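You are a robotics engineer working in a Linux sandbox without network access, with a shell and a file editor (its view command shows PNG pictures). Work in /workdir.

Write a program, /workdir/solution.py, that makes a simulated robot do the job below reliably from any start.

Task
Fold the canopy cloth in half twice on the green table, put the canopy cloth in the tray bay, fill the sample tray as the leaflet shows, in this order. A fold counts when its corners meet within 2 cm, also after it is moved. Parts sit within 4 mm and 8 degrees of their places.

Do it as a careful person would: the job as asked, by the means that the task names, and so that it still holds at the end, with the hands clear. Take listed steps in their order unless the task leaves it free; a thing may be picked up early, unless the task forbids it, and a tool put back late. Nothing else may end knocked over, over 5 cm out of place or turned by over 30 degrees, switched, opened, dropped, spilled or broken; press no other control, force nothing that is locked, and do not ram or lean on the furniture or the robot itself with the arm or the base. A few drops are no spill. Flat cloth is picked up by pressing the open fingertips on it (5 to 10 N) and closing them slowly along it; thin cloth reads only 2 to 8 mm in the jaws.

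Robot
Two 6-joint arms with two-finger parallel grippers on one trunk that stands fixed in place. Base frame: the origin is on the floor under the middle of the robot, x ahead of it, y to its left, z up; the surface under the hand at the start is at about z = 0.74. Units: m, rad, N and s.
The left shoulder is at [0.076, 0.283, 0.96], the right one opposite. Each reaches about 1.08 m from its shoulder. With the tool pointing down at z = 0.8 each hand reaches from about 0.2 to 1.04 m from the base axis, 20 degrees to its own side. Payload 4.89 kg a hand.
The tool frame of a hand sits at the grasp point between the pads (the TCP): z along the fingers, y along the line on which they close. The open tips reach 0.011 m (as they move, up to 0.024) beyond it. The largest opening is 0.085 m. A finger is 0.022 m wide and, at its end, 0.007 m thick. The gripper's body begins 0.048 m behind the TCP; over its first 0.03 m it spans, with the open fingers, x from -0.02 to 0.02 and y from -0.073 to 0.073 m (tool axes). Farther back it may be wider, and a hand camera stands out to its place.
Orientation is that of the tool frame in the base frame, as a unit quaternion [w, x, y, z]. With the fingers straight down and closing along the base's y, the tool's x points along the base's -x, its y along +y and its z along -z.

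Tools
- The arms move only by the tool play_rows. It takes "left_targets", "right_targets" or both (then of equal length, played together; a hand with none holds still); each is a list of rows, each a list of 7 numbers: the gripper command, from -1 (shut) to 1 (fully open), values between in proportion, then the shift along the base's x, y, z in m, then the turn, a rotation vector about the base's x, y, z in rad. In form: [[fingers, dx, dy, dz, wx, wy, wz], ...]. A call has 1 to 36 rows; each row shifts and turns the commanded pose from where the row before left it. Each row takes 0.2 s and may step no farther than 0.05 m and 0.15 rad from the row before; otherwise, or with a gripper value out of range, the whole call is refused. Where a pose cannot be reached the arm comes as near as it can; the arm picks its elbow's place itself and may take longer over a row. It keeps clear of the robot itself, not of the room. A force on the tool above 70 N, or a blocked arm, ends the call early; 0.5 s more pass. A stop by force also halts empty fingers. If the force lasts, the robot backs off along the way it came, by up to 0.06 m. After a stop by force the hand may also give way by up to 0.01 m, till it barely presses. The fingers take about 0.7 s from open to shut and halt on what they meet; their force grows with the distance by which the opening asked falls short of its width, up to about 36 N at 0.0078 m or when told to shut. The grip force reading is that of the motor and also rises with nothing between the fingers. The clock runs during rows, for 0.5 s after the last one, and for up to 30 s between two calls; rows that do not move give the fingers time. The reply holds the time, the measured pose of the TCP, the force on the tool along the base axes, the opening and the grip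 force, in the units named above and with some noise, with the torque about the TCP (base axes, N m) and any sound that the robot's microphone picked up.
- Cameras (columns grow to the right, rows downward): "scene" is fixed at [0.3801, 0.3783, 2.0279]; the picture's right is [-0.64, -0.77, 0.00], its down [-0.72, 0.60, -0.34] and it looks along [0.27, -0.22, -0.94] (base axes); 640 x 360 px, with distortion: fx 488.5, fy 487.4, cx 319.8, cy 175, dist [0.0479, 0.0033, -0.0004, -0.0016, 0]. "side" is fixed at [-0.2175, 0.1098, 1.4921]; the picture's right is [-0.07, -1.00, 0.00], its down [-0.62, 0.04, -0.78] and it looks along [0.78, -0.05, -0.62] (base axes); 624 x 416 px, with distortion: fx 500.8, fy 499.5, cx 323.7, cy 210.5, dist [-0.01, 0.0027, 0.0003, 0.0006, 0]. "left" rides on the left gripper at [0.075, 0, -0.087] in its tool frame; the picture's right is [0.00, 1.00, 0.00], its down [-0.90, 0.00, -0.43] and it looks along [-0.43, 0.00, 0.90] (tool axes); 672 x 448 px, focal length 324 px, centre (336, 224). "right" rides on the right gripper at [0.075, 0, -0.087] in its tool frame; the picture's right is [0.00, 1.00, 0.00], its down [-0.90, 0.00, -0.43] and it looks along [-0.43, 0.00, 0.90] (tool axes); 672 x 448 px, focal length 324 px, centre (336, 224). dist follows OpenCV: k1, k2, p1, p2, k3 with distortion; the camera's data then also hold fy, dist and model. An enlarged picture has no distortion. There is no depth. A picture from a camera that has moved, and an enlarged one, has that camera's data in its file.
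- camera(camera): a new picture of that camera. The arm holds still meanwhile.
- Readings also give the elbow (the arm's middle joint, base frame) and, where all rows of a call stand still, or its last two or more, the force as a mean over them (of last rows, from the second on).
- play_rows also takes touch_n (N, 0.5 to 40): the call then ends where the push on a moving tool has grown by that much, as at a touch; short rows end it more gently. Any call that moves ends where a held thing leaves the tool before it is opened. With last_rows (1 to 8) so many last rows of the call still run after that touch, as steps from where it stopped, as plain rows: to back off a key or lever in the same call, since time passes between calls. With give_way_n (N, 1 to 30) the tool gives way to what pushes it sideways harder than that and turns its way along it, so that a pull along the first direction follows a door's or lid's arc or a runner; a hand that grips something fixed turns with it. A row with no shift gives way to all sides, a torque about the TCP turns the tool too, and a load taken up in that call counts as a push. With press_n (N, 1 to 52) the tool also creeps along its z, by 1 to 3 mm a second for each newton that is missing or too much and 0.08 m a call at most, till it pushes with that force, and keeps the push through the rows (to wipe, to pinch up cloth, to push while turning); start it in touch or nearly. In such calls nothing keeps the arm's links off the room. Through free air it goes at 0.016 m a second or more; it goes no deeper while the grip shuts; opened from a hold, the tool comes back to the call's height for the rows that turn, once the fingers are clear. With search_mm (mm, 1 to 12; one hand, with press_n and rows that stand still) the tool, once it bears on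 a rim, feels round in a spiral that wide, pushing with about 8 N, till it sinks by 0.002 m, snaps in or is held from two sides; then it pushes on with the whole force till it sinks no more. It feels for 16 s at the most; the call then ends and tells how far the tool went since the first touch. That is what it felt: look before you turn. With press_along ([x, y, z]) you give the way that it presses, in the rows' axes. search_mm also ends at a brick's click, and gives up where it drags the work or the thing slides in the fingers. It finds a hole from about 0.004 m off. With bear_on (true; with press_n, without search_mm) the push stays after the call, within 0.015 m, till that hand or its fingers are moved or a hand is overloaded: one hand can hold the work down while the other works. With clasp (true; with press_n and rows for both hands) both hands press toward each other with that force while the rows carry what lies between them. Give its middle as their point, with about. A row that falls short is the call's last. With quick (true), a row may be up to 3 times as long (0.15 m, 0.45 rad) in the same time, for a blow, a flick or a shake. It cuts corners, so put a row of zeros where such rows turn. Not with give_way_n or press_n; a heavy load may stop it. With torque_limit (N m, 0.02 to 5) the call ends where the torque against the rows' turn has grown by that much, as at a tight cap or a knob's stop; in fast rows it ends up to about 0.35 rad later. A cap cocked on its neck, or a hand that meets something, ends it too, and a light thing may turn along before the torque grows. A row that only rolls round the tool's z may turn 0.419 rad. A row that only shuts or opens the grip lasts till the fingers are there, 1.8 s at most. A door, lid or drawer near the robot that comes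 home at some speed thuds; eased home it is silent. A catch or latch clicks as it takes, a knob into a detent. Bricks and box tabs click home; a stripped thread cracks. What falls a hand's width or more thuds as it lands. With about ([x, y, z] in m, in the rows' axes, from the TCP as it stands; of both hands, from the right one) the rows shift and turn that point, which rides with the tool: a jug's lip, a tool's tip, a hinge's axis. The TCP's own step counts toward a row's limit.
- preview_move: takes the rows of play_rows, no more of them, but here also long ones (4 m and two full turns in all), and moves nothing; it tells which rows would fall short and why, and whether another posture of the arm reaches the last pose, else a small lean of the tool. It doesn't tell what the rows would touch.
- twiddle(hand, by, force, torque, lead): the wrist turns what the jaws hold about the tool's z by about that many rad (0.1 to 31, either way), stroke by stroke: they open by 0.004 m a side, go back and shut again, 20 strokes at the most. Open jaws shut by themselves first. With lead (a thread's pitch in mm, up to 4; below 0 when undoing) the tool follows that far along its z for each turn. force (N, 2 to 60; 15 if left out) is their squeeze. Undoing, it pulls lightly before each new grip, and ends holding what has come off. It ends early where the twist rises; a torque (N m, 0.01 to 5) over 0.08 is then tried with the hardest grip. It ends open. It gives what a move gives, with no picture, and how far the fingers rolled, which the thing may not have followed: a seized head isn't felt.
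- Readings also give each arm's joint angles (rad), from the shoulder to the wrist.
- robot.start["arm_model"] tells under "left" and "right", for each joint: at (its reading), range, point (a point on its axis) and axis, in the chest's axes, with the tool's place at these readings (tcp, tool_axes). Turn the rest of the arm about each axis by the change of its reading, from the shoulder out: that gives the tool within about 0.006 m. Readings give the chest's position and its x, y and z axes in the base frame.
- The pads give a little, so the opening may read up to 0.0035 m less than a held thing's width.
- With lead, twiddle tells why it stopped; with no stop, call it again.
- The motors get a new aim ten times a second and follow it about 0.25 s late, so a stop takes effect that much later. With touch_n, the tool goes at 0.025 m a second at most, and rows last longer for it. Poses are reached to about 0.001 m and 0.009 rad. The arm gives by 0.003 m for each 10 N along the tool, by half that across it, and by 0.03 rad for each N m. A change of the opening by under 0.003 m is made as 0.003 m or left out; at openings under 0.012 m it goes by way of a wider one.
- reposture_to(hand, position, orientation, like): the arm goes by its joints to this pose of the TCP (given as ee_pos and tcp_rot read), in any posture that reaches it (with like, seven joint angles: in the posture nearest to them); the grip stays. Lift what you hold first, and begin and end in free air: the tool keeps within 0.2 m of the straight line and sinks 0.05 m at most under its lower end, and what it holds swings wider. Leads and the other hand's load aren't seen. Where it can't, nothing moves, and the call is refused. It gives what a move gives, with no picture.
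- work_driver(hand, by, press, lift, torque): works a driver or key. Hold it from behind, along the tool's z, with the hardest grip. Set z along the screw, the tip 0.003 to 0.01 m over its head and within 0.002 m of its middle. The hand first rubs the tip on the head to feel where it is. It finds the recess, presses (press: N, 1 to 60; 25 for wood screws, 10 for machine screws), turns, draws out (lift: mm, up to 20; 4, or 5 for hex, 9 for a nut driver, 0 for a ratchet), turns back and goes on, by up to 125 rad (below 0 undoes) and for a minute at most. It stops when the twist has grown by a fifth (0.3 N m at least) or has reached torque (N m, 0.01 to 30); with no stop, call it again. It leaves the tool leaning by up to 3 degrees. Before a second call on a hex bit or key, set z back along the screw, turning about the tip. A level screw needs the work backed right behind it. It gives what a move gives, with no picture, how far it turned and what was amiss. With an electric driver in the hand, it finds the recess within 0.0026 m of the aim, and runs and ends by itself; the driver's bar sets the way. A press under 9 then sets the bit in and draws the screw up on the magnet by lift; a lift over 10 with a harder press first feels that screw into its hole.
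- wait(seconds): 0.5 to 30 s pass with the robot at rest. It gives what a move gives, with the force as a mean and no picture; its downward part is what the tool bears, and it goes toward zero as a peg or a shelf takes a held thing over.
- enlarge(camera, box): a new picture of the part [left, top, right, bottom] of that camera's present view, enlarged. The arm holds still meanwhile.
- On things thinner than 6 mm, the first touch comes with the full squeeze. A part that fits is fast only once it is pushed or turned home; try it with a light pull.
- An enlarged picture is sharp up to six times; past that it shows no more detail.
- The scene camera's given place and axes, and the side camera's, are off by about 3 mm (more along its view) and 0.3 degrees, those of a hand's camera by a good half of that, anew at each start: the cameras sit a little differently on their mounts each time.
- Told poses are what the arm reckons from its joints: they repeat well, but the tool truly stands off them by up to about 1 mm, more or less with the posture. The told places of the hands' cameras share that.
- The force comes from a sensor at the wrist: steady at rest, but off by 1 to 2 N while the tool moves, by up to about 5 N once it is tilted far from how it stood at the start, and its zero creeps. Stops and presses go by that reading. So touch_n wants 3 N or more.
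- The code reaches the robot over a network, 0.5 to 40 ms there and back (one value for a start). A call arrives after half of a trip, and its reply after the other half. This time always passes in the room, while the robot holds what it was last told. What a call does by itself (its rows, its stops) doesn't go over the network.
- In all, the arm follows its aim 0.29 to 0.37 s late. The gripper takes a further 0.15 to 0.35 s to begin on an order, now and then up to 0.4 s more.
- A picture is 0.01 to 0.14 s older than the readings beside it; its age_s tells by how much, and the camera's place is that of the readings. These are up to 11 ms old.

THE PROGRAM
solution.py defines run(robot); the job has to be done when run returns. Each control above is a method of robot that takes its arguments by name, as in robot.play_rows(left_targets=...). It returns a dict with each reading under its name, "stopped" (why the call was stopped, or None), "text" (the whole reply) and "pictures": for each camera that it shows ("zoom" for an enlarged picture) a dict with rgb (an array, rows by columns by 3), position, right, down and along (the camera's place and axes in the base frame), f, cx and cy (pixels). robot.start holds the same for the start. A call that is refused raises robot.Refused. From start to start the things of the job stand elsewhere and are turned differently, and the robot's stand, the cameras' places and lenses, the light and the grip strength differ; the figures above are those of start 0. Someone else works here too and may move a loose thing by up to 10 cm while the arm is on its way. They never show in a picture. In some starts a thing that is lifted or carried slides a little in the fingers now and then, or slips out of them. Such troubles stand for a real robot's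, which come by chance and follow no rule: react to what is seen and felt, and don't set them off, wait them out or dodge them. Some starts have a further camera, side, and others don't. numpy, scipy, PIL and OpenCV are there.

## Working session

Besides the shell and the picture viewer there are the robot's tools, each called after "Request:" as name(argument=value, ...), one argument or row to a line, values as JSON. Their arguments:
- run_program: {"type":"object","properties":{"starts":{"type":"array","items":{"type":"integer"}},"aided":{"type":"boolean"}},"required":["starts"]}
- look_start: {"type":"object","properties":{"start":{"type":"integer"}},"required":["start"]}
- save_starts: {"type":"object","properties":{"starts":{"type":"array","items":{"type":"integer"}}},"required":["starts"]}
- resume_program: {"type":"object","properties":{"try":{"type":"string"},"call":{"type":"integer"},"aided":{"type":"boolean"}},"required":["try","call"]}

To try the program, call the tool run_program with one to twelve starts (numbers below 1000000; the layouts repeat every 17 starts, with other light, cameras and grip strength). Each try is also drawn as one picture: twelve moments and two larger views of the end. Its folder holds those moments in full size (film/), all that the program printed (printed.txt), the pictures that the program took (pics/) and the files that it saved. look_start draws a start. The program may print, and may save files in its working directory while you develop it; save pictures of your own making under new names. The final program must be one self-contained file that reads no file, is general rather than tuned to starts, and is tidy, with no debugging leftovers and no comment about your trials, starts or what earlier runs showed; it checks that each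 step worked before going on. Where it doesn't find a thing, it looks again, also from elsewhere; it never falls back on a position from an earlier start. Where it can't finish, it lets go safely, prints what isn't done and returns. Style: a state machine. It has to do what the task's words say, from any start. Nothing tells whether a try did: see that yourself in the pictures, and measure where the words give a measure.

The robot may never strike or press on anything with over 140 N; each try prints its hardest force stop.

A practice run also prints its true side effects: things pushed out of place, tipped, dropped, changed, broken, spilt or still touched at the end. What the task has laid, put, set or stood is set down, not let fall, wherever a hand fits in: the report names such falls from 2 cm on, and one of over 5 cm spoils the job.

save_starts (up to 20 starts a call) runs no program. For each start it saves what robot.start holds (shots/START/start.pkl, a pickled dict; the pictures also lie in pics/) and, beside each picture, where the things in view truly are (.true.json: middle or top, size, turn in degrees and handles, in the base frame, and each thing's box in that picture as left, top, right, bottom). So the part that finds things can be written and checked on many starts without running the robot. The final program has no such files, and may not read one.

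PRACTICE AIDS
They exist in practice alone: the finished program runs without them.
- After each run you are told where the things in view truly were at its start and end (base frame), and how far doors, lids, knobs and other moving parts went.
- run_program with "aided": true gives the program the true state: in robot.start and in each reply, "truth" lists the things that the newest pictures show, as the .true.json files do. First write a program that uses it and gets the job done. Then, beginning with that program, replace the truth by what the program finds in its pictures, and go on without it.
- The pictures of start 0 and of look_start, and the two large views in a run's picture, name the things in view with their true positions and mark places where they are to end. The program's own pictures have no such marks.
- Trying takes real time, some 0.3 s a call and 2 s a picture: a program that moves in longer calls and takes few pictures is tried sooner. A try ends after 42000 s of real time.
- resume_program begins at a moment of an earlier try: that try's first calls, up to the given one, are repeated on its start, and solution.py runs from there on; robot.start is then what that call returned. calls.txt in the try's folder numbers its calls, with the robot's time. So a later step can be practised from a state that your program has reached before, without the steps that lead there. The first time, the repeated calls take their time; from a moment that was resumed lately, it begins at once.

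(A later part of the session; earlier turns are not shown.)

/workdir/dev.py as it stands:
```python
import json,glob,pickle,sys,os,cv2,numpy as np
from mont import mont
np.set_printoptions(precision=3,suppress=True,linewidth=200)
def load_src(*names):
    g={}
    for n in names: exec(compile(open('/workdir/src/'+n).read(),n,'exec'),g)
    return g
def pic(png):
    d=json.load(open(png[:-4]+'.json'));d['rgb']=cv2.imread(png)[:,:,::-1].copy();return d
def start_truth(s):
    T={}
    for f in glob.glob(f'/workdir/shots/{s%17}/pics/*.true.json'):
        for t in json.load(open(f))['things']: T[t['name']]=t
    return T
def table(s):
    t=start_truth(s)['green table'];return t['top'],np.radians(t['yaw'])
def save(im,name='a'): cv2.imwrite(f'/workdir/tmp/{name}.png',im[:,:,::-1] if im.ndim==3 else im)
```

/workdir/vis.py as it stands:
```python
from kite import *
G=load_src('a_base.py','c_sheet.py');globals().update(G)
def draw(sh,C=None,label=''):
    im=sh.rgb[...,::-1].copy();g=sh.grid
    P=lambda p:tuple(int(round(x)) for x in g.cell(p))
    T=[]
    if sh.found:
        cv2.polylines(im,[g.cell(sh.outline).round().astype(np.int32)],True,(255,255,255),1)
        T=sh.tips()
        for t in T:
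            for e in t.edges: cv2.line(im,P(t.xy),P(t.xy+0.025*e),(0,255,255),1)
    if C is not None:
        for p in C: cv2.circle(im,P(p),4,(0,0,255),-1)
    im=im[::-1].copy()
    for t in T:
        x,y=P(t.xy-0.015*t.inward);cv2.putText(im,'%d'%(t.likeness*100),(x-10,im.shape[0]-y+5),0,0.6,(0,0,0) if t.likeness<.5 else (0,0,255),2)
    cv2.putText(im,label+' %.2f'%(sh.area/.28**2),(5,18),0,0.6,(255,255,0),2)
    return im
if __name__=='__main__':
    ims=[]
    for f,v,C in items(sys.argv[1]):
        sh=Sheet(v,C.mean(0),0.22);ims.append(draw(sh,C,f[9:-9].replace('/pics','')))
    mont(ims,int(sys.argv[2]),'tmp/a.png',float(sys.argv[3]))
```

```bash
cd /workdir && cat src/c_sheet.py src/d_cloth.py
```

```text
# ---------------------------------------------------------------- seeing the cloth

SIDE = 0.28
STRIPE_INSETS = (0.0215, 0.0345)
STRIPE_WIDTH = 0.012


class Tip:
    """A point of the cloth's outline, its two edges, and how like one of its own corners it looks."""

    def __init__(self, xy, edges, likeness):
        self.xy, self.edges, self.likeness = xy, edges, likeness
        self.inward = unit(edges[0] + edges[1])
        self.angle = float(np.arccos(np.clip(edges[0] @ edges[1], -1, 1)))


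class Sheet:
    """The cloth as one picture shows it, mapped onto the table."""

    def __init__(self, view, centre, reach, height=0.004):
        self.grid = Grid(np.asarray(centre[:2]) - reach, np.asarray(centre[:2]) + reach, 0.001)
        points = self.grid.points(height)
        self.rgb = view.sample(points)
        self.seen = ndimage.binary_erosion(view.shows(points))
        red, green, blue = np.log(cv2.GaussianBlur(self.rgb.astype(np.float32), (0, 0), 1.0) + 4).transpose(2, 0, 1)
        self.stripes = green - blue + 1.5 * (green - red)
        self.mask = self._cut_out(blue - green, blue - red)
        self.area = self.mask.sum() * self.grid.step ** 2
        self.found = self.area > 0.001
        if self.found:
            rows, columns = np.nonzero(self.mask)
            self.middle = self.grid.place([columns.mean(), rows.mean()])
            self.whole = not (ndimage.binary_dilation(self.mask, iterations=3) & ~self.seen).any()
            self.outline = self._trace()

    def _cut_out(self, blueness, depth):
        table = self.seen & (blueness < np.percentile(blueness[self.seen], 10) + 0.08)
        blueness, depth = blueness - np.median(blueness[table]), depth - np.median(depth[table])
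        sure = self.seen & (blueness > 0.55) & (depth > 0.5)
        likely = (self.seen & (blueness > 0.4) & (depth > 0.22)).astype(np.uint8)
        labels, count = ndimage.label(cv2.morphologyEx(likely, cv2.MORPH_OPEN, np.ones((3, 3), np.uint8)))
        votes = np.bincount(labels[sure], minlength=count + 1)
        votes[0] = 0
        if votes.max() < 200:
            return np.zeros_like(sure)
        return ndimage.binary_fill_holes(labels == votes.argmax())

    def _trace(self):
        """The outline, counter-clockwise, a point to each millimetre."""
        contours, _ = cv2.findContours(self.mask.astype(np.uint8), cv2.RETR_EXTERNAL, cv2.CHAIN_APPROX_NONE)
        line = max(contours, key=len)
        line = line[::1 if cv2.contourArea(line, oriented=True) > 0 else -1, 0].astype(float)
        line = ndimage.gaussian_filter1d(line, 1.0, axis=0, mode="wrap")
        along = np.concatenate([[0], np.cumsum(np.linalg.norm(np.diff(line, axis=0), axis=1))])
        marks = np.arange(0, along[-1], 1.0)
        return self.grid.place(np.stack([np.interp(marks, along, line[:, k]) for k in (0, 1)], -1))

    def covers(self, xy):
        return self.grid.read(self.mask.astype(np.float32), xy)

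    def tips(self):
        line = self.outline
        back, on = np.roll(line, 18, 0) - line, np.roll(line, -18, 0) - line
        angle = np.arctan2(on[:, 0] * back[:, 1] - on[:, 1] * back[:, 0], (on * back).sum(1)) % (2 * np.pi)
        sharpest = (angle == ndimage.minimum_filter1d(angle, 31, mode="wrap")) & (angle < 2.35)
        clear = ndimage.binary_erosion(self.seen, iterations=6).astype(np.float32)
        tips = []
        for k in np.nonzero(sharpest & (self.grid.read(clear, line) > 0.5))[0]:
            edges = [unit(line[(k + sense * 30) % len(line)] - line[(k + sense * 4) % len(line)]) for sense in (1, -1)]
            xy = line[k] - 0.001 * unit(edges[0] + edges[1])
            tips.append(Tip(xy, edges, self._corner_likeness(xy, edges)))
        return tips

    def _corner_likeness(self, xy, edges):
        """At its own corners, the cloth's first stripes cross at set distances from both edges."""
        steps = np.arange(0.004, 0.047, 0.002)
        patch = xy + steps[:, None, None] * edges[0] + steps[None, :, None] * edges[1]
        inside = self.covers(patch) > 0.5
        if inside.mean() < 0.7:
            return 0.0
        seen = self.grid.read(self.stripes, patch)[inside]
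        seen = unit(seen - seen.mean())
        insets = np.arange(0.014, 0.04, 0.0015)
        trust = np.exp(-0.5 * (np.abs(insets[:, None] + 0.001 - STRIPE_INSETS).min(1) / 0.007) ** 2)
        bands = np.clip((STRIPE_WIDTH / 2 - np.abs(steps - insets[:, None])) / 0.005 + 0.5, 0, 1)
        drawn = np.maximum(bands[:, None, :, None], bands[None, :, None, :])[:, :, inside]
        drawn = drawn - drawn.mean(-1, keepdims=True)
        match = drawn @ seen / (np.linalg.norm(drawn, axis=-1) + 1e-9)
        square = np.exp(-0.5 * (np.arcsin(np.clip(edges[0] @ edges[1], -1, 1)) / 0.45) ** 2)
        return float(max((match * trust * trust[:, None]).max(), 0) * square)


# ---------------------------------------------------------------- handling the cloth

PINCH = 0.036
DOWN = [0.0, 0.0, -1.0]
OUTWARD = {"left": -1.0, "right": 1.0}


class Grip:
    """A hand's pose on the cloth, which finger stays still (+1, -1 or 0 for neither) and its yaw for laying."""

    def __init__(self, pose, steady=0.0, lay_yaw=None):
        self.pose, self.steady, self.lay_yaw = pose, steady, lay_yaw


class ClothHands:
    """The ways in which the hands take, move and lay the cloth."""

    def __init__(self, rig):
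        self.rig = rig

    def level(self, hand, xy, yaw, opening=PINCH, least=0.0):
        """The pose with both fingertips on the table at xy, leaning only about the line of the jaws, or None."""
        rig = self.rig
        way = toward(yaw) * np.sign(np.cos(yaw - rig.bearing(hand, at(xy, 0))))
        pose = rig.tipped(hand, at(xy, 0.004), yaw, least * way, way, opening, most=0.85 - least)
        if pose is None:
            return None
        lean = norm(pose.lean)
        pose = pose.moved(at(way * min(lean, 0.3) * 0.012, 0.009 * np.sin(lean) - 0.004))
        return pose if rig.room(hand, pose, opening) > 0.003 else None

    def hover(self, hand, pose, height):
        """The pose over the given one, leaning more if the reach asks for it."""
        tip = pose.p + finger_length(0.0) * pose.axes[:, 2] + height * UP
        return self.rig.tipped(hand, tip, pose.yaw, pose.lean) or pose.backed(height)

    def touch_down(self, poses):
        """Lowers each hand from just over its pose till it touches."""
        for hand, pose in poses.items():
            self.rig.go(hand, pose.moved(-0.008 * UP), touch_n=4)

    def work_jaws(self, grips, start, end, force):
        """Shuts or opens the fingers slowly while they press on the cloth."""
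        rig = self.rig
        openings = [start, *np.linspace(start, end, 7), end, end]
        for hand, grip in grips.items():
            steady = grip.steady * left_of(toward(rig.pose(hand).yaw))
            rig.play({hand: [rig.row(hand, at(steady * (before - after) / 2, 0), jaws=after)
                             for before, after in zip(openings, openings[1:])]}, press_n=force, press_along=DOWN)
            rig.jaws[hand] = end

    def pinch(self, grips, force=7):
        """Pinches the cloth up and lifts it a little; True if every hand holds it."""
        rig = self.rig
        rig.move({hand: [self.hover(hand, grip.pose, 0.14), grip.pose.moved(0.04 * UP), grip.pose.moved(0.014 * UP)]
                  for hand, grip in grips.items()}, jaws={hand: PINCH for hand in grips})
        self.touch_down({hand: grip.pose for hand, grip in grips.items()})
        self.work_jaws(grips, PINCH, 0.0, force)
        rig.move({hand: [rig.pose(hand).moved(0.02 * UP)] for hand in grips}, speed=0.1)
        return all(self.holds(hand) for hand in grips)

    def iron(self, start, way, force=4):
        """One fingertip holds the cloth at start while the other smooths it along way; False if out of reach."""
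        rig = self.rig
        options = []
        for hand in HANDS:
            for yaw in (heading(way) - np.pi / 2, heading(way) + np.pi / 2):
                ends = [self.level(hand, start + way * opening / 2, yaw, opening) for opening in (0.014, JAW_MAX)]
                if all(ends):
                    lean = max((end.lean for end in ends), key=norm)
                    roll = abs(rig.posture(hand, ends[0])[1])
                    options.append((norm(lean) + 0.1 * roll + 0.5 * (hand == "right"), hand, yaw, norm(lean)))
        if not options:
            return False
        _, hand, yaw, lean = min(options)
        pose = self.level(hand, start + way * 0.007, yaw, 0.014, lean)
        rig.go(hand, self.hover(hand, pose, 0.08), pose.moved(0.03 * UP), pose.moved(0.012 * UP), jaws=0.014)
        self.touch_down({hand: pose})
        openings = [0.014, *np.linspace(0.014, JAW_MAX, 15), JAW_MAX]
        rig.play({hand: [rig.row(hand, at(way * (after - before) / 2, 0)
                                 + pose.axes[:, 2] * (finger_length(before) - finger_length(after)), jaws=after)
                         for before, after in zip(openings, openings[1:])]}, press_n=force, press_along=DOWN)
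        rig.jaws[hand] = JAW_MAX
        rig.go(hand, self.hover(hand, rig.pose(hand), 0.08))
        return hand

    def holds(self, hand):
        return self.rig.width(hand) > 0.0006

    def slide(self, hand, spot, yaw, opening, track):
        """Presses the open fingertips on the cloth and takes it along a track of (xy, turn)."""
        rig = self.rig
        poses = [self.level(hand, xy, yaw + turn, opening) for xy, turn in [(spot, 0.0)] + track]
        rig.go(hand, self.hover(hand, poses[0], 0.1), poses[0].moved(0.03 * UP), jaws=opening)
        rig.go(hand, poses[0].moved(-0.008 * UP), touch_n=3)
        lift = rig.pose(hand).p - poses[0].p
        rig.go(hand, *[pose.moved(lift[2] * UP) for pose in poses[1:]], speed=0.07, turn=0.6,
               press_n=3, press_along=DOWN)
        rig.go(hand, self.hover(hand, rig.pose(hand), 0.1))


class Spreader(ClothHands):
    """Opens the cloth out: both hands take the two likeliest corners, draw it taut and lay it."""

    RIGHT_EDGE = 0.095
    FAR_EDGE = -0.02

    def __init__(self, rig):
        super().__init__(rig)
        self.known = []
        self.last_span = 0.0
        self.lay_yaws = {hand: self._lay_yaws(hand) for hand in HANDS}

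    def _lay_spot(self, hand, yaw, span=0.22):
        across = abs(np.cos(yaw)) > 0.5
        x = self.RIGHT_EDGE - (0.013 if across else 0.045) - (span if hand == "left" else 0.0)
        return np.array([x, self.FAR_EDGE - (0.032 if across else 0.012)])

    def _lay_yaws(self, hand):
        poses = [self.level(hand, self._lay_spot(hand, yaw), yaw) for yaw in np.arange(4) * np.pi / 2]
        least = min(norm(pose.lean) for pose in poses if pose)
        return [pose.yaw for pose in poses if pose and norm(pose.lean) < least + 0.15]

    def worth(self, tip):
        remembered = max([value for xy, value in self.known if norm(xy - tip.xy) < 0.04], default=0.0)
        pointed = np.interp(tip.angle, [0.9, 1.7, 2.3], [0.4, 0.15, 0.0])
        return max(np.interp(tip.likeness, [0.35, 0.75], [0, 1]), pointed, remembered)

    def pairs(self, sheet):
        """(merit, left tip, right tip), the best first."""
        found = []
        tips = sheet.tips()
        for a in tips:
            for b in tips:
                line = b.xy - a.xy
                if norm(line) < 0.14 or unit(left_of(line)) @ (sheet.middle - a.xy) > 0.015:
                    continue
                merit = self.worth(a) + self.worth(b) + 3 * min(norm(line), 0.27) - 0.08 * abs(heading(line))
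                if norm(line) > 0.305:
                    merit -= 1.2 if self.last_span > 0.28 else 0.6 * min(self.worth(a), self.worth(b))
                found.append((merit, a, b))
        return sorted(found, key=lambda pair: -pair[0])

    def grip(self, hand, sheet, tip, slant):
        """The pinch nearest to the tip that has both fingertips on the cloth, or None."""
        depth = cv2.distanceTransform(sheet.mask.astype(np.uint8), cv2.DIST_L2, 5)
        spots = Grid(tip.xy - 0.06, tip.xy + 0.06, 0.002).points()[..., :2].reshape(-1, 2)
        turn = slant + wrap(heading(tip.inward) - heading([-OUTWARD[hand], -1.0]) - slant)
        options = []
        for lay_yaw in self.lay_yaws[hand]:
            for skew in np.radians([0, -15, 15, -30, 30, -45, 45]):
                yaw = lay_yaw + turn + skew
                soles = turned([(u, side * (PINCH / 2 + v)) for u in (-0.007, 0.007) for v in (0.0015, 0.0055)
                                for side in (-1, 1)], yaw)
                good = spots[sheet.grid.read(depth, spots[:, None] + soles).min(1) >= 4]
                roll = wrap(lay_yaw - self.rig.bearing(hand, at(self._lay_spot(hand, lay_yaw), 0))) + turn + skew
                if len(good) and abs(roll) < Rig.ROLL:
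                    xy = good[np.linalg.norm(good - tip.xy, axis=1).argmin()]
                    cost = norm(xy - tip.xy) + 0.02 * abs(skew) * tip.likeness + 0.002 * abs(roll)
                    options.append((cost, xy, yaw, lay_yaw))
        for _, xy, yaw, lay_yaw in sorted(options, key=lambda option: option[0]):
            pose = self.level(hand, xy, yaw)
            if pose and xy[1] > -0.31:
                return Grip(pose, np.sign((xy - tip.xy) @ left_of(toward(yaw))), lay_yaw)
        return None

    def grips(self, sheet, a, b):
        slant = heading(b.xy - a.xy)
        if abs(slant) > 1.1:
            return None
        grips = {hand: self.grip(hand, sheet, tip, slant) for hand, tip in zip(HANDS, (a, b))}
        return grips if all(grips.values()) else None

    def arrange(self, sheet, a, b):
        """Slides the cloth so that these tips lie where the hands can take them."""
        rig = self.rig
        outline = sheet.outline[::5] - sheet.middle

        def excess(turn):
            return turned(outline, turn)[:, 0].max() - turned(b.xy - sheet.middle, turn)[0]

        square = -heading(b.xy - a.xy)
        turn = min(square - np.radians([0, 15, 30]), key=lambda t: excess(t) + 0.03 * abs(t - square))
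        ends = turned([a.xy - sheet.middle, b.xy - sheet.middle], turn)
        goal = np.array([self.RIGHT_EDGE - min(max(excess(turn) - 0.015, 0), 0.02) - ends[1, 0],
                         min(-0.03 - ends[:, 1].max(), -0.1)])
        track = []
        for share in np.linspace(0, 1, 9)[1:]:
            xy = sheet.middle + min(2 * share, 1) * (goal - sheet.middle)
            if share < 1:
                xy -= np.maximum(xy + turned(outline, share * turn).max(0) - [0.11, 0.09], 0)
            track.append((xy, share * (turn + np.clip(0.3 * turn, -0.4, 0.4) * sheet.area / SIDE ** 2)))
        depth = cv2.distanceTransform(sheet.mask.astype(np.uint8), cv2.DIST_L2, 5)
        yaws = rig.bearing("left", at(goal, 0)) - turn / 2 + np.radians(np.arange(-75, 76, 15))
        options = [(min(sheet.grid.read(depth, sheet.middle + np.outer([-1, 1], left_of(toward(yaw))) * 0.04).min(), 25)
                    - abs(k - 5), yaw) for k, yaw in enumerate(yaws)]
        for _, yaw in sorted(options, reverse=True):
            if all(self.level("left", xy, yaw + t, 0.075) for xy, t in [(sheet.middle, 0.0)] + track):
                self.slide("left", sheet.middle, yaw, 0.075, track)
                self.known = [(goal + turned(xy - sheet.middle, turn), value) for xy, value in self.known]
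                return True
        return False

    def stretch_and_lay(self, grips, values):
        rig = self.rig
        span = max(norm(rig.tip("left") - rig.tip("right")) - 0.01, 0.13)

        def poses(hand, way):
            x, y = self._lay_spot(hand, grips[hand].lay_yaw, 0.0)
            if hand == "left":
                x = self._lay_spot("right", grips["right"].lay_yaw)[0] - span
            return [rig.tipped(hand, [x, y + dy, z], grips[hand].lay_yaw) for dy, z in way]

        rig.move({hand: [self.hover(hand, rig.pose(hand), 0.14)] + poses(hand, [(-0.12, 0.33), (-0.25, 0.33)])
                  for hand in HANDS})
        rig.go("left", rig.pose("left").moved([span - 0.38, 0, 0]), touch_n=7)
        span = self.last_span = rig.tip("right")[0] - rig.tip("left")[0] - 0.001
        short = float(np.interp(span, [0.25, 0.32], [0.0, 0.06]))
        way = [(-0.28, 0.29 - short), (-0.22, 0.22 - short), (-0.06 - short, 0.06), (0.006 - short, 0.03), (-short, 0.012)]
        rig.move({hand: poses(hand, way) for hand in HANDS}, speed=0.13)
        ends = {hand: self.level(hand, rig.tip(hand)[:2], grips[hand].lay_yaw, 0.0) for hand in HANDS}
        rig.move({hand: [(ends[hand] or rig.pose(hand)).moved(0.012 * UP)] for hand in HANDS})
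        for hand in HANDS:
            self.touch_down({hand: rig.pose(hand).moved(-0.012 * UP)})
        self.work_jaws(grips, 0.0, PINCH + 0.01, 4)
        self.known = [(rig.tip(hand)[:2] + [0.018 * OUTWARD[hand], 0.012], 0.9 * value)
                      for hand, value in zip(HANDS, values)]
        self.leave(HANDS)

    def draw_out(self, sheet):
        """Lifts the cloth by one tip and lays it out long."""
        rig = self.rig
        for tip in sorted(sheet.tips(), key=lambda t: -self.worth(t) - 3 * norm(t.xy - sheet.middle)):
            grip = self.grip("left", sheet, tip, 0.0)
            if grip:
                break
        else:
            return False
        if self.pinch({"left": grip}):
            yaw = rig.bearing("left", at([0.0, -0.1], 0))
            rig.go("left", self.hover("left", rig.pose("left"), 0.15), rig.tipped("left", [-0.22, -0.25, 0.38], yaw))
            way = [(-0.18, -0.23, 0.3), (0.03, -0.11, 0.04), (0.06, -0.09, 0.015)]
            rig.go("left", *[rig.tipped("left", p, yaw) for p in way], speed=0.14)
            self.known = [(np.array(way[-1][:2]), 0.9 * self.worth(tip))]
        self.leave(["left"])
        return True

    def leave(self, hands):
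        rig = self.rig
        if any(rig.jaws[hand] < PINCH for hand in hands):
            rig.set_jaws({hand: PINCH for hand in hands})
        rig.move({hand: [self.hover(hand, rig.pose(hand), 0.03), self.hover(hand, rig.pose(hand), 0.12)] for hand in hands})
```

```bash
cd /workdir && cat src/dbg.py src/x_look.py src/x_spread.py; tail -90 solution.py
```

```text
import pickle, os
np.set_printoptions(precision=3, suppress=True, linewidth=200)
def start_no():
    return int(os.getcwd().split('start')[-1].split('_')[0].split('/')[0])
class DRig(Rig):
    def __init__(s, robot):
        Rig.__init__(s, robot); s.T = {}; s.n = 0; s.log = []; s.notes = open('notes.txt', 'w')
        for t in robot.start.get('truth') or []: s.T[t['name']] = t
        for h in HANDS: s.jaws[h] = s.width(h)
    def truth_frame(s):
        if 'green table' not in s.T or 'sample tray' not in s.T: s.call('camera', camera='scene')
        tb = s.T['green table']; s.frame = Frame(tb['top'], np.radians(tb['yaw']))
        s.blocks = {'table': Block((0, 0), (1.18, 0.66), 0.0), 'tray': Block((0.225, -0.118), (0.212, 0.37), 0.024),
                    'parts': Block((0.47, 0.0), (0.26, 0.66), 0.08), 'leaflet': Block((0.11, 0.22), (0.46, 0.22), 0.07), 'leaflet2': Block((0.11, 0.24), (0.46, 0.18), 0.14), 'leaflet3': Block((0.11, 0.26), (0.46, 0.14), 0.27)}
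    def note(s, *a):
        print(s.n, round(s.last['time']), *a, file=s.notes, flush=True)
    def call(s, c, **k):
        r = Rig.call(s, c, **k); s.n += 1
        for t in r.get('truth') or []: s.T[t['name']] = t
        if r.get('pictures'): s.log.append((s.n, r.get('truth'), {k: v for k, v in s.last.items() if k not in ('pictures', 'text', 'truth', 'arm_model')})); pickle.dump(s.log, open('log.pkl', 'wb'))
        if c == 'play_rows':
            s.note(' '.join('%s %s F%s w%.1f' % (h[0], (s.tip(h) * 1000).round(), s.force(h).round(), s.width(h) * 1000) for h in HANDS if h + '_targets' in k), [x for x in k if 'targets' not in x])
            for l in r['text'].split('\n'):
                if not l.startswith(('time', 'left_', 'right_', 'chest', 'left joints', 'right joints')) and 'as much as was asked' not in l: s.note('  !', l[:170])
        return r
    def corners(s):
        return s.frame.from_base(s.T['canopy cloth']['own_corners'])
    def cloth(s):
        c = s.T['canopy cloth']
        return '%s %s %s' % ((s.corners() * 1000).round().astype(int).tolist(), c['lies_open'], round(c['top_z'] - .74, 3))
    def snap(s, sh, tag):
        s.note('SNAP', tag, s.cloth() if 'canopy cloth' in s.T else '')
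        pickle.dump((sh.__dict__ | {'grid': sh.grid.__dict__, 'stripes': sh.stripes.astype(np.float16)}, s.corners() if 'canopy cloth' in s.T else None), open('snap_%03d_%s.pkl' % (s.n, tag), 'wb'))
def park(rig):
    root=rig.frame.from_base(rig.arms['right'].root);p=at(root[:2]+0.55*unit(np.array([0.3,-0.12])-root[:2]),0.28)
    return rig.tipped('right',p,rig.bearing('right',p))
def look(rig,xy,tag):
    for k in range(3):
        rig.move({'left':[rig.facing('left',at(xy,0),0.6)],'right':[park(rig)]},jaws={'left':JAW_MAX})
        sh=Sheet(rig.view('left',(121,0,551,287)),xy,0.27)
        if sh.whole: break
        xy=sh.middle
    rig.snap(sh,tag);return sh
def flat(sh):
    return sh.area>0.9*SIDE**2 and sum(t.likeness>0.45 for t in sh.tips())==4
def run(robot):
    rig=DRig(robot);rig.truth_frame();S=Spreader(rig)
    xy=np.array([-0.07,-0.13]);slides=0;tag='start';hist=[];passes=0
    for it in range(12):
        sh=look(rig,xy,tag);xy=sh.middle;hist.append('%s%.2f'%(tag[0:2],sh.area/SIDE**2))
        if flat(sh) or passes>=5: break
        P=S.pairs(sh)
        ready=[(m,a,b,S.grips(sh,a,b)) for m,a,b in P if m>P[0][0]-(0.2,0.5,9)[min(slides,2)]]
        ready=[r for r in ready if r[3]]
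        if not ready:
            if P: m,a,b=P[0];rig.note('ARRANGE',round(m,2),a.xy,b.xy)
            if not P or slides>=2 or not S.arrange(sh,a,b):
                S.draw_out(sh);tag='drawn';slides=0;xy=np.array([-0.08,-0.17]);continue
            slides+=1;tag='slid';xy=rig.tip('left')[:2];continue
        m,a,b,g=ready[0];slides=0;vals=[S.worth(a),S.worth(b)];rig.note('TAKE',round(m,2),a.xy,b.xy,np.array(vals),[(x.pose.lean,round(x.pose.yaw,2),round(x.lay_yaw,2)) for x in g.values()])
        if not S.pinch(g):
            S.leave(HANDS);tag='missed';continue
        S.stretch_and_lay(g,vals);passes+=1;tag='laid';xy=np.array([-0.06,-0.15]);hist.append('[%d]'%(S.last_span*1000))
    print(' '.join(hist))
        rig = self.rig
        for tip in sorted(sheet.tips(), key=lambda t: -self.worth(t) - 3 * norm(t.xy - sheet.middle)):
            grip = self.grip("left", sheet, tip, 0.0)
            if grip:
                break
        else:
            return False
        if self.pinch({"left": grip}):
            yaw = rig.bearing("left", at([0.0, -0.1], 0))
            rig.go("left", self.hover("left", rig.pose("left"), 0.15), rig.tipped("left", [-0.22, -0.25, 0.38], yaw))
            way = [(-0.18, -0.23, 0.3), (0.03, -0.11, 0.04), (0.06, -0.09, 0.015)]
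            rig.go("left", *[rig.tipped("left", p, yaw) for p in way], speed=0.14)
            self.known = [(np.array(way[-1][:2]), 0.9 * self.worth(tip))]
        self.leave(["left"])
        return True

    def leave(self, hands):
        rig = self.rig
        if any(rig.jaws[hand] < PINCH for hand in hands):
            rig.set_jaws({hand: PINCH for hand in hands})
        rig.move({hand: [self.hover(hand, rig.pose(hand), 0.03), self.hover(hand, rig.pose(hand), 0.12)] for hand in hands})

import pickle, os
np.set_printoptions(precision=3, suppress=True, linewidth=200)
def start_no():
    return int(os.getcwd().split('start')[-1].split('_')[0].split('/')[0])
class DRig(Rig):
    def __init__(s, robot):
        Rig.__init__(s, robot); s.T = {}; s.n = 0; s.log = []; s.notes = open('notes.txt', 'w')
        for t in robot.start.get('truth') or []: s.T[t['name']] = t
        for h in HANDS: s.jaws[h] = s.width(h)
    def truth_frame(s):
        if 'green table' not in s.T or 'sample tray' not in s.T: s.call('camera', camera='scene')
        tb = s.T['green table']; s.frame = Frame(tb['top'], np.radians(tb['yaw']))
        s.blocks = {'table': Block((0, 0), (1.18, 0.66), 0.0), 'tray': Block((0.225, -0.118), (0.212, 0.37), 0.024),
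                    'parts': Block((0.47, 0.0), (0.26, 0.66), 0.08), 'leaflet': Block((0.11, 0.22), (0.46, 0.22), 0.07), 'leaflet2': Block((0.11, 0.24), (0.46, 0.18), 0.14), 'leaflet3': Block((0.11, 0.26), (0.46, 0.14), 0.27)}
    def note(s, *a):
        print(s.n, round(s.last['time']), *a, file=s.notes, flush=True)
    def call(s, c, **k):
        r = Rig.call(s, c, **k); s.n += 1
        for t in r.get('truth') or []: s.T[t['name']] = t
        if r.get('pictures'): s.log.append((s.n, r.get('truth'), {k: v for k, v in s.last.items() if k not in ('pictures', 'text', 'truth', 'arm_model')})); pickle.dump(s.log, open('log.pkl', 'wb'))
        if c == 'play_rows':
            s.note(' '.join('%s %s F%s w%.1f' % (h[0], (s.tip(h) * 1000).round(), s.force(h).round(), s.width(h) * 1000) for h in HANDS if h + '_targets' in k), [x for x in k if 'targets' not in x])
            for l in r['text'].split('\n'):
                if not l.startswith(('time', 'left_', 'right_', 'chest', 'left joints', 'right joints')) and 'as much as was asked' not in l: s.note('  !', l[:170])
        return r
    def corners(s):
        return s.frame.from_base(s.T['canopy cloth']['own_corners'])
    def cloth(s):
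        c = s.T['canopy cloth']
        return '%s %s %s' % ((s.corners() * 1000).round().astype(int).tolist(), c['lies_open'], round(c['top_z'] - .74, 3))
    def snap(s, sh, tag):
        s.note('SNAP', tag, s.cloth() if 'canopy cloth' in s.T else '')
        pickle.dump((sh.__dict__ | {'grid': sh.grid.__dict__, 'stripes': sh.stripes.astype(np.float16)}, s.corners() if 'canopy cloth' in s.T else None), open('snap_%03d_%s.pkl' % (s.n, tag), 'wb'))
def park(rig):
    root=rig.frame.from_base(rig.arms['right'].root);p=at(root[:2]+0.55*unit(np.array([0.3,-0.12])-root[:2]),0.28)
    return rig.tipped('right',p,rig.bearing('right',p))
def look(rig,xy,tag):
    for k in range(3):
        rig.move({'left':[rig.facing('left',at(xy,0),0.6)],'right':[park(rig)]},jaws={'left':JAW_MAX})
        sh=Sheet(rig.view('left',(121,0,551,287)),xy,0.27)
        if sh.whole: break
        xy=sh.middle
    rig.snap(sh,tag);return sh
def run(robot):
    rig=DRig(robot);rig.truth_frame();S=Spreader(rig)
    sh=look(rig,[-0.05,-0.15],'start')
    a,b=sorted(sorted(sh.tips(),key=lambda t:-t.xy[1])[:2],key=lambda t:t.xy[0])
    g=S.grips(sh,a,b);S.pinch(g)
    xs={h:rig.tip(h)[0] for h in HANDS};xs['left']+=0.005
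    def line(pts,**k):
        return rig.move({h:[rig.tipped(h,[xs[h],y,z],g[h].lay_yaw,(0,l)) for y,z,l in pts] for h in HANDS},**k)
    def photo(tag):
        v=rig.view('scene');uv=v.pixel(rig.corners());lo,hi=uv.min(0)-20,uv.max(0)+20
        rig.view('scene',[*np.maximum(lo,0),*np.minimum(hi,[v.width,v.height])]);print(tag,rig.cloth())
    line([(-0.1,0.15,0),(-0.15,0.38,0)]);rig.wait(1);photo('hang')
    rig.wait(6);photo('hang6')
    for k in range(2):
        rig.play({h:[rig.row(h,(0,d,0)) for d in (0.06,-0.12,0.12,-0.12,0.12,-0.06,0)] for h in HANDS},quick=True)
    rig.wait(1);photo('shaken')
    line([(-0.02,0.31,0.3),(-0.06,0.25,0.3),(-0.24,0.06,0.7),(-0.285,0.022,0.8)],speed=0.13)
    rig.set_jaws({h:0.03 for h in HANDS})
    line([(-0.31,0.05,0.8),(-0.33,0.15,0.3)])
    sh=look(rig,[-0.05,-0.15],'flipped');print('flipped',rig.cloth())
    (cx,cy),(w,h),ang=cv2.minAreaRect((sh.outline*1000).astype(np.float32));B=cv2.boxPoints(((cx,cy),(w,h),ang))/1000
    for k,c in enumerate(B):
        way=unit(np.sign(c-sh.middle))
        r=S.iron(c-0.08*way,way)
        look(rig,[-0.05,-0.15],'iron');print(c,r,rig.cloth())
```

View /workdir/start0/pics/000_scene.png

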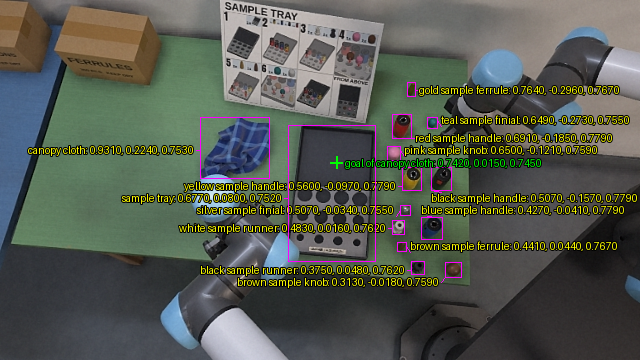

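```bash
cd /workdir && cat snaps.py fake.py; ls runs; ls shots/0 shots/0/pics; python3 snaps.py '017_start4' _ 4 0.7
```

```text
from vis import *
def load(f):
    d,C=pickle.load(open(f,'rb'));sh=Sheet.__new__(Sheet);sh.__dict__=d;g=Grid.__new__(Grid);g.__dict__=d['grid'];sh.grid=g;sh.stripes=sh.stripes.astype(np.float32)
    return sh,C
if __name__=='__main__':
    os.system('rm -f tmp/a.png')
    cols=int(sys.argv[3]);ims=[]
    for run in sorted(glob.glob('runs/'+sys.argv[1])):
        fs=sorted(f for t in sys.argv[2].split(',') for f in glob.glob(run+'/snap_*'+t+'*.pkl'))
        if len(sys.argv)>5: fs=eval('fs['+sys.argv[5]+']')
        for f in fs:
            sh,C=load(f);im=draw(sh,C,run.split('start')[-1]+' '+f.split('snap_')[-1][:-4]);ims.append(cv2.resize(im,(500,500)))
        while len(ims)%cols and len(sys.argv)<=6: ims.append(np.zeros((500,500,3),np.uint8))
    mont(ims,cols,'tmp/a.png',float(sys.argv[4]))
# kinematic stand-in for the robot: catches crashes before a real try
from dev import *
from scipy.spatial.transform import Rotation as R
class Refused(Exception): pass
class Fake:
    Refused=Refused
    def __init__(s,n,render):
        s.start=pickle.load(open(f'/workdir/shots/{n}/start.pkl','rb'));s.start['truth']=list(start_truth(n).values());s.st={k:v for k,v in s.start.items() if k not in('pictures','truth','arm_model')};s.render=render;s.st['text']=''
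    def out(s,**k): return dict(s.st,stopped=None,**k)
    def play_rows(s,left_targets=None,right_targets=None,**k):
        for h,rows in (('left',left_targets),('right',right_targets)):
            if rows is None: continue
            assert 1<=len(rows)<=36
            p=np.array(s.st[h+'_ee_pos']);w,x,y,z=s.st[h+'_tcp_rot'];r=R.from_quat([x,y,z,w])
            for row in rows:
                assert k.get('quick') or np.linalg.norm(row[1:4])<=0.05 and np.linalg.norm(row[4:])<=0.15,row
                f=0.4 if 'touch_n' in k else 1
                p=p+f*np.array(row[1:4]);r=R.from_rotvec(row[4:])*r;s.st[h+'_width']=max((row[0]+1)/2*0.085,0.002)
            x,y,z,w=r.as_quat();s.st[h+'_tcp_rot']=[w,x,y,z];s.st[h+'_ee_pos']=list(p)
        s.st['time']+=0.2*len(left_targets or right_targets)+0.5
        return s.out()
    def wait(s,seconds): return s.out()
    def shot(s,h,box=None):
        p=np.array(s.st[h+'_ee_pos']);w,x,y,z=s.st[h+'_tcp_rot'];r=R.from_quat([x,y,z,w])
        d=dict(position=p+r.apply([.075,0,-.087]),right=r.apply([0,1,0]),down=r.apply([-.902,0,-.431]),along=r.apply([-.431,0,.902]),f=324.,cx=336.,cy=224.)
        if box is not None:
            k=672/(box[2]-box[0]);d.update(f=324*k,cx=(336-box[0])*k,cy=(224-box[1])*k)
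        d['rgb']=np.zeros((448,672,3),np.uint8);d['rgb']=s.render(d);return d
    def camera(s,camera):
        return s.out(pictures={camera:s.shot(camera) if camera in('left','right') else s.start['pictures'][camera]})
    def enlarge(s,camera,box): return s.out(pictures={'zoom':s.shot(camera,box) if camera in('left','right') else s.start['pictures'][camera]})
if __name__=='__main__':
    g={};exec(compile(open('/workdir/solution.py').read(),'solution.py','exec'),g)
    import kite
    L=list(kite.items('007*'));os.chdir('/workdir/tmp')
    for n,i in zip(map(int,sys.argv[1:]),(1,4,9,14,0,3)):
        F=g['Frame'](*table(n));src=L[i][1]
        if os.environ.get('PIC'): f='/workdir/'+os.environ['PIC'];src=g['View'](pic(f),g['Frame'](*table(int(f.split('start')[1].split('/')[0]))))
        def render(d):
            v=g['View'](d,F);u=np.stack(np.meshgrid(np.arange(672),np.arange(448)),-1);P=v.ground(u)
            im=src.sample(P);im[im.sum(2)==0]=(110,140,105);return im
        print('start',n);g['run'](Fake(n,render))
002_start0
002_start4
003_start4
004_start4
005_start13
005_start14
005_start4
006_start13
007_start0
007_start1
007_start16
007_start2
007_start5
007_start6
008_start13
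009_start13
010_start13
011_start13
012_start13
013_start13
014_start13
015_start13
016_start13
017_start0
017_start16
017_start2
017_start4
017_start5
017_start6
shots/0:
pics
start.pkl

shots/0/pics:
000_left.json
000_left.png
000_left.true.json
000_right.json
000_right.png
000_right.true.json
000_scene.json
000_scene.png
000_scene.true.json
000_side.json
000_side.png
000_side.true.json
```

View /workdir/tmp/a.png

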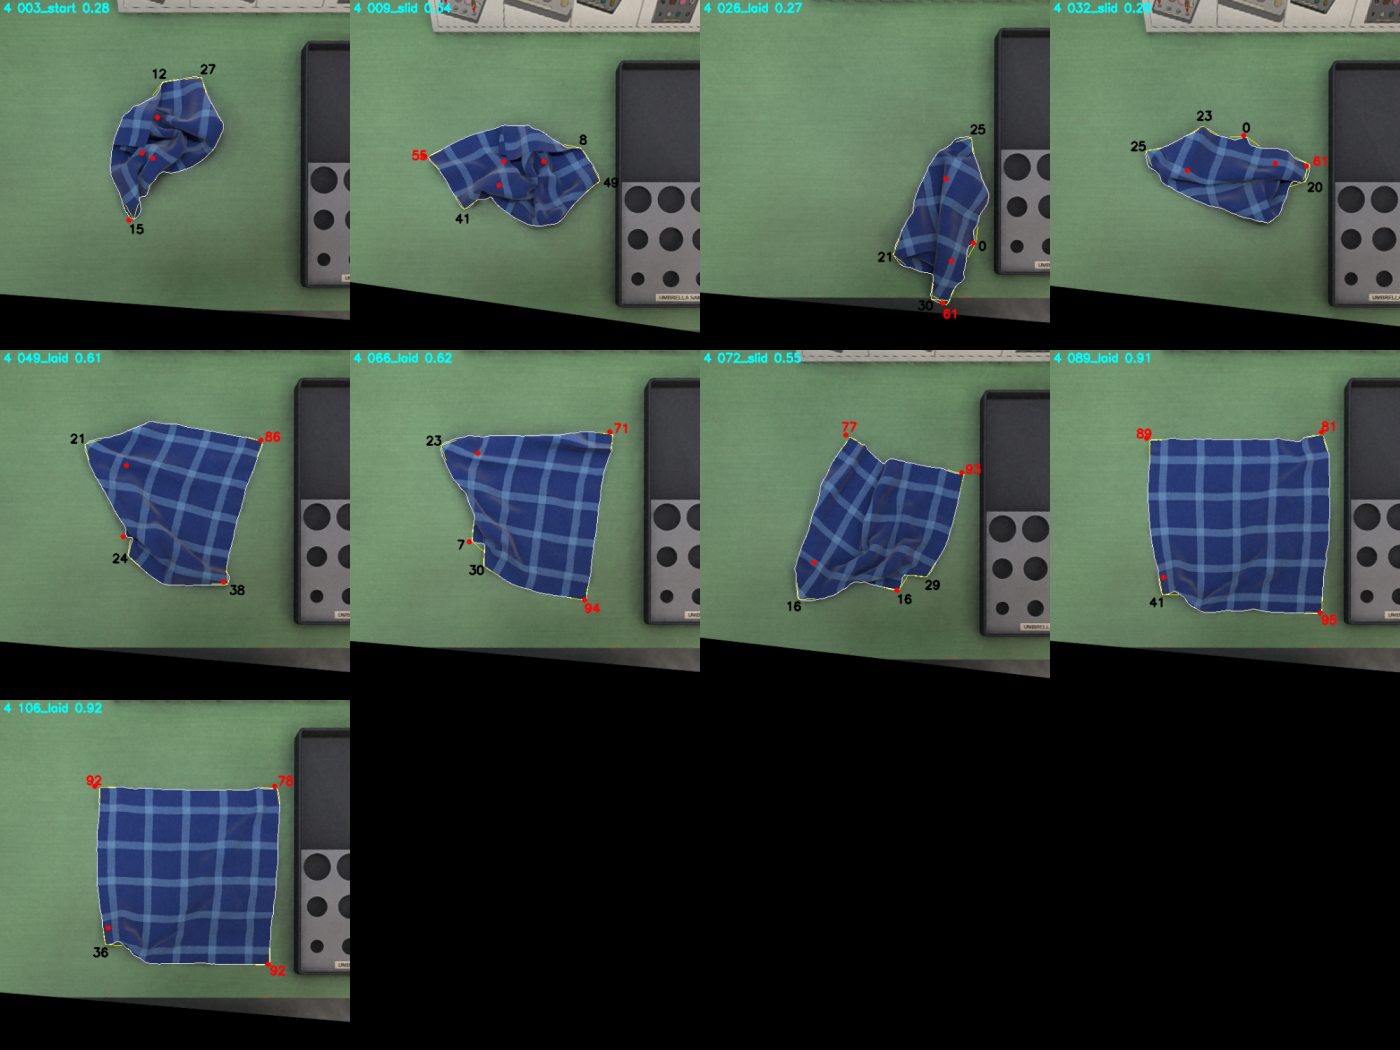

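Request:
resume_program(
  try="runs/017_start4",
  call=89,
  aided=true,
)

```text
start 4: the program ran to its end; ended at 294 s after 55 calls; force stops 0; side effects: none; picture: runs/018_start4/film.png
truly, at the start (base frame, m): canopy cloth middle [0.858, 0.254, 0.755], its own corners [[0.74, 0.301, 0.741], [0.836, 0.264, 0.741], [0.899, 0.257, 0.741], [0.844, 0.281, 0.77]], 27% lying open; green table top [0.94, 0.16, 0.74], turned -90.0 degrees; tray bay top [0.914, -0.065, 0.745], turned -90.0 degrees; red sample handle middle [0.857, -0.322, 0.779], turned -37.0 degrees; black sample handle middle [1.063, -0.156, 0.779], turned 148.0 degrees; blue sample handle middle [0.742, -0.381, 0.779], turned 125.0 degrees; yellow sample handle middle [0.929, -0.381, 0.779], turned -118.0 degrees; black sample runner middle [0.982, -0.218, 0.762], turned 32.0 degrees; white sample runner middle [0.78, -0.314, 0.762], turned -169.0 degrees; brown sample knob middle [0.716, -0.231, 0.759], turned -177.0 degrees; pink sample knob middle [0.665, -0.332, 0.759], turned 16.0 degrees; brown sample ferrule middle [1.042, -0.289, 0.767], turned -124.0 degrees; gold sample ferrule middle [0.769, -0.25, 0.767], turned 169.0 degrees; silver sample finial middle [0.663, -0.227, 0.755], turned 139.0 degrees; teal sample finial middle [0.928, -0.304, 0.755], turned -151.0 degrees
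truly, at the end (base frame, m): canopy cloth middle [0.756, 0.198, 0.743], its own corners [[0.621, 0.058, 0.741], [0.615, 0.335, 0.741], [0.877, 0.33, 0.764], [0.86, 0.067, 0.741]], 92% lying open; green table top [0.94, 0.16, 0.74], turned -90.0 degrees; tray bay top [0.914, -0.065, 0.745], turned -90.0 degrees; red sample handle middle [0.857, -0.322, 0.779], turned -37.0 degrees; black sample handle middle [1.063, -0.156, 0.779], turned 148.0 degrees; blue sample handle middle [0.742, -0.381, 0.779], turned 125.0 degrees; yellow sample handle middle [0.929, -0.381, 0.779], turned -118.0 degrees; black sample runner middle [0.982, -0.218, 0.762], turned 32.0 degrees; white sample runner middle [0.78, -0.314, 0.762], turned -169.0 degrees; brown sample knob middle [0.716, -0.231, 0.759], turned -177.0 degrees; pink sample knob middle [0.665, -0.332, 0.759], turned 16.0 degrees; brown sample ferrule middle [1.042, -0.289, 0.767], turned -124.0 degrees; gold sample ferrule middle [0.769, -0.25, 0.767], turned 169.0 degrees; silver sample finial middle [0.663, -0.227, 0.755], turned 139.0 degrees; teal sample finial middle [0.928, -0.304, 0.755], turned -151.0 degrees; sample tray middle [0.822, -0.065, 0.752], turned -90.0 degrees
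hang [[61, -139, 376], [-127, -135, 354], [-138, -148, 166], [85, -189, 142]] 0.19 0.39
hang6 [[61, -139, 376], [-127, -135, 354], [-139, -143, 167], [85, -186, 141]] 0.19 0.39
shaken [[63, -108, 375], [-127, -67, 354], [-133, -72, 167], [80, -156, 139]] 0.18 0.39
flipped [[79, -265, 6], [-167, -349, -3], [-156, -141, 28], [84, -121, 1]] 0.75 0.029
[-0.176 -0.093] left [[77, -324, 1], [-194, -334, 1], [-196, -78, 22], [55, -123, 1]] 0.87 0.022
[-0.17 -0.35] left [[51, -359, -5], [-225, -353, -6], [-206, -95, 23], [52, -123, 1]] 0.92 0.023
[ 0.103 -0.344] left [[52, -359, -13], [-225, -353, -6], [-206, -95, 23], [52, -124, 1]] 0.91 0.023
[ 0.097 -0.086] left [[102, -319, 1], [-175, -325, 1], [-170, -63, 24], [93, -80, 1]] 0.92 0.024
```

```bash
cd /workdir && python3 snaps.py '018_start4' _ 3 0.9; ls runs/018_start4/pics | grep png | head -30; cat mont.py | head -20
```

```text
117_zoom.png
119_zoom.png
129_scene.png
130_zoom.png
132_scene.png
133_zoom.png
137_scene.png
138_zoom.png
143_zoom.png
146_zoom.png
152_zoom.png
159_zoom.png
161_zoom.png
168_zoom.png
170_zoom.png
177_zoom.png
import sys,cv2,numpy as np
def mont(ims,cols,out,scale=1):
    ims=[cv2.imread(i) if isinstance(i,str) else i for i in ims]
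    if scale!=1: ims=[cv2.resize(i,None,fx=scale,fy=scale,interpolation=cv2.INTER_AREA if scale<1 else cv2.INTER_CUBIC) for i in ims]
    h=max(i.shape[0] for i in ims);w=max(i.shape[1] for i in ims)
    rows=(len(ims)+cols-1)//cols
    M=np.zeros((rows*h,cols*w,3),np.uint8)
    for k,i in enumerate(ims):
        M[k//cols*h:k//cols*h+i.shape[0],k%cols*w:k%cols*w+i.shape[1]]=i
    cv2.imwrite(out,M)
if __name__=='__main__':
    mont(sys.argv[4:],int(sys.argv[1]),sys.argv[3],float(sys.argv[2]))
```

```bash
cd /workdir && python3 mont.py 3 0.7 tmp/b.png runs/018_start4/pics/130_zoom.png runs/018_start4/pics/133_zoom.png runs/018_start4/pics/138_zoom.png && python3 mont.py 1 1 tmp/c.png tmp/a.png tmp/b.png
```

```text
(no output)
```

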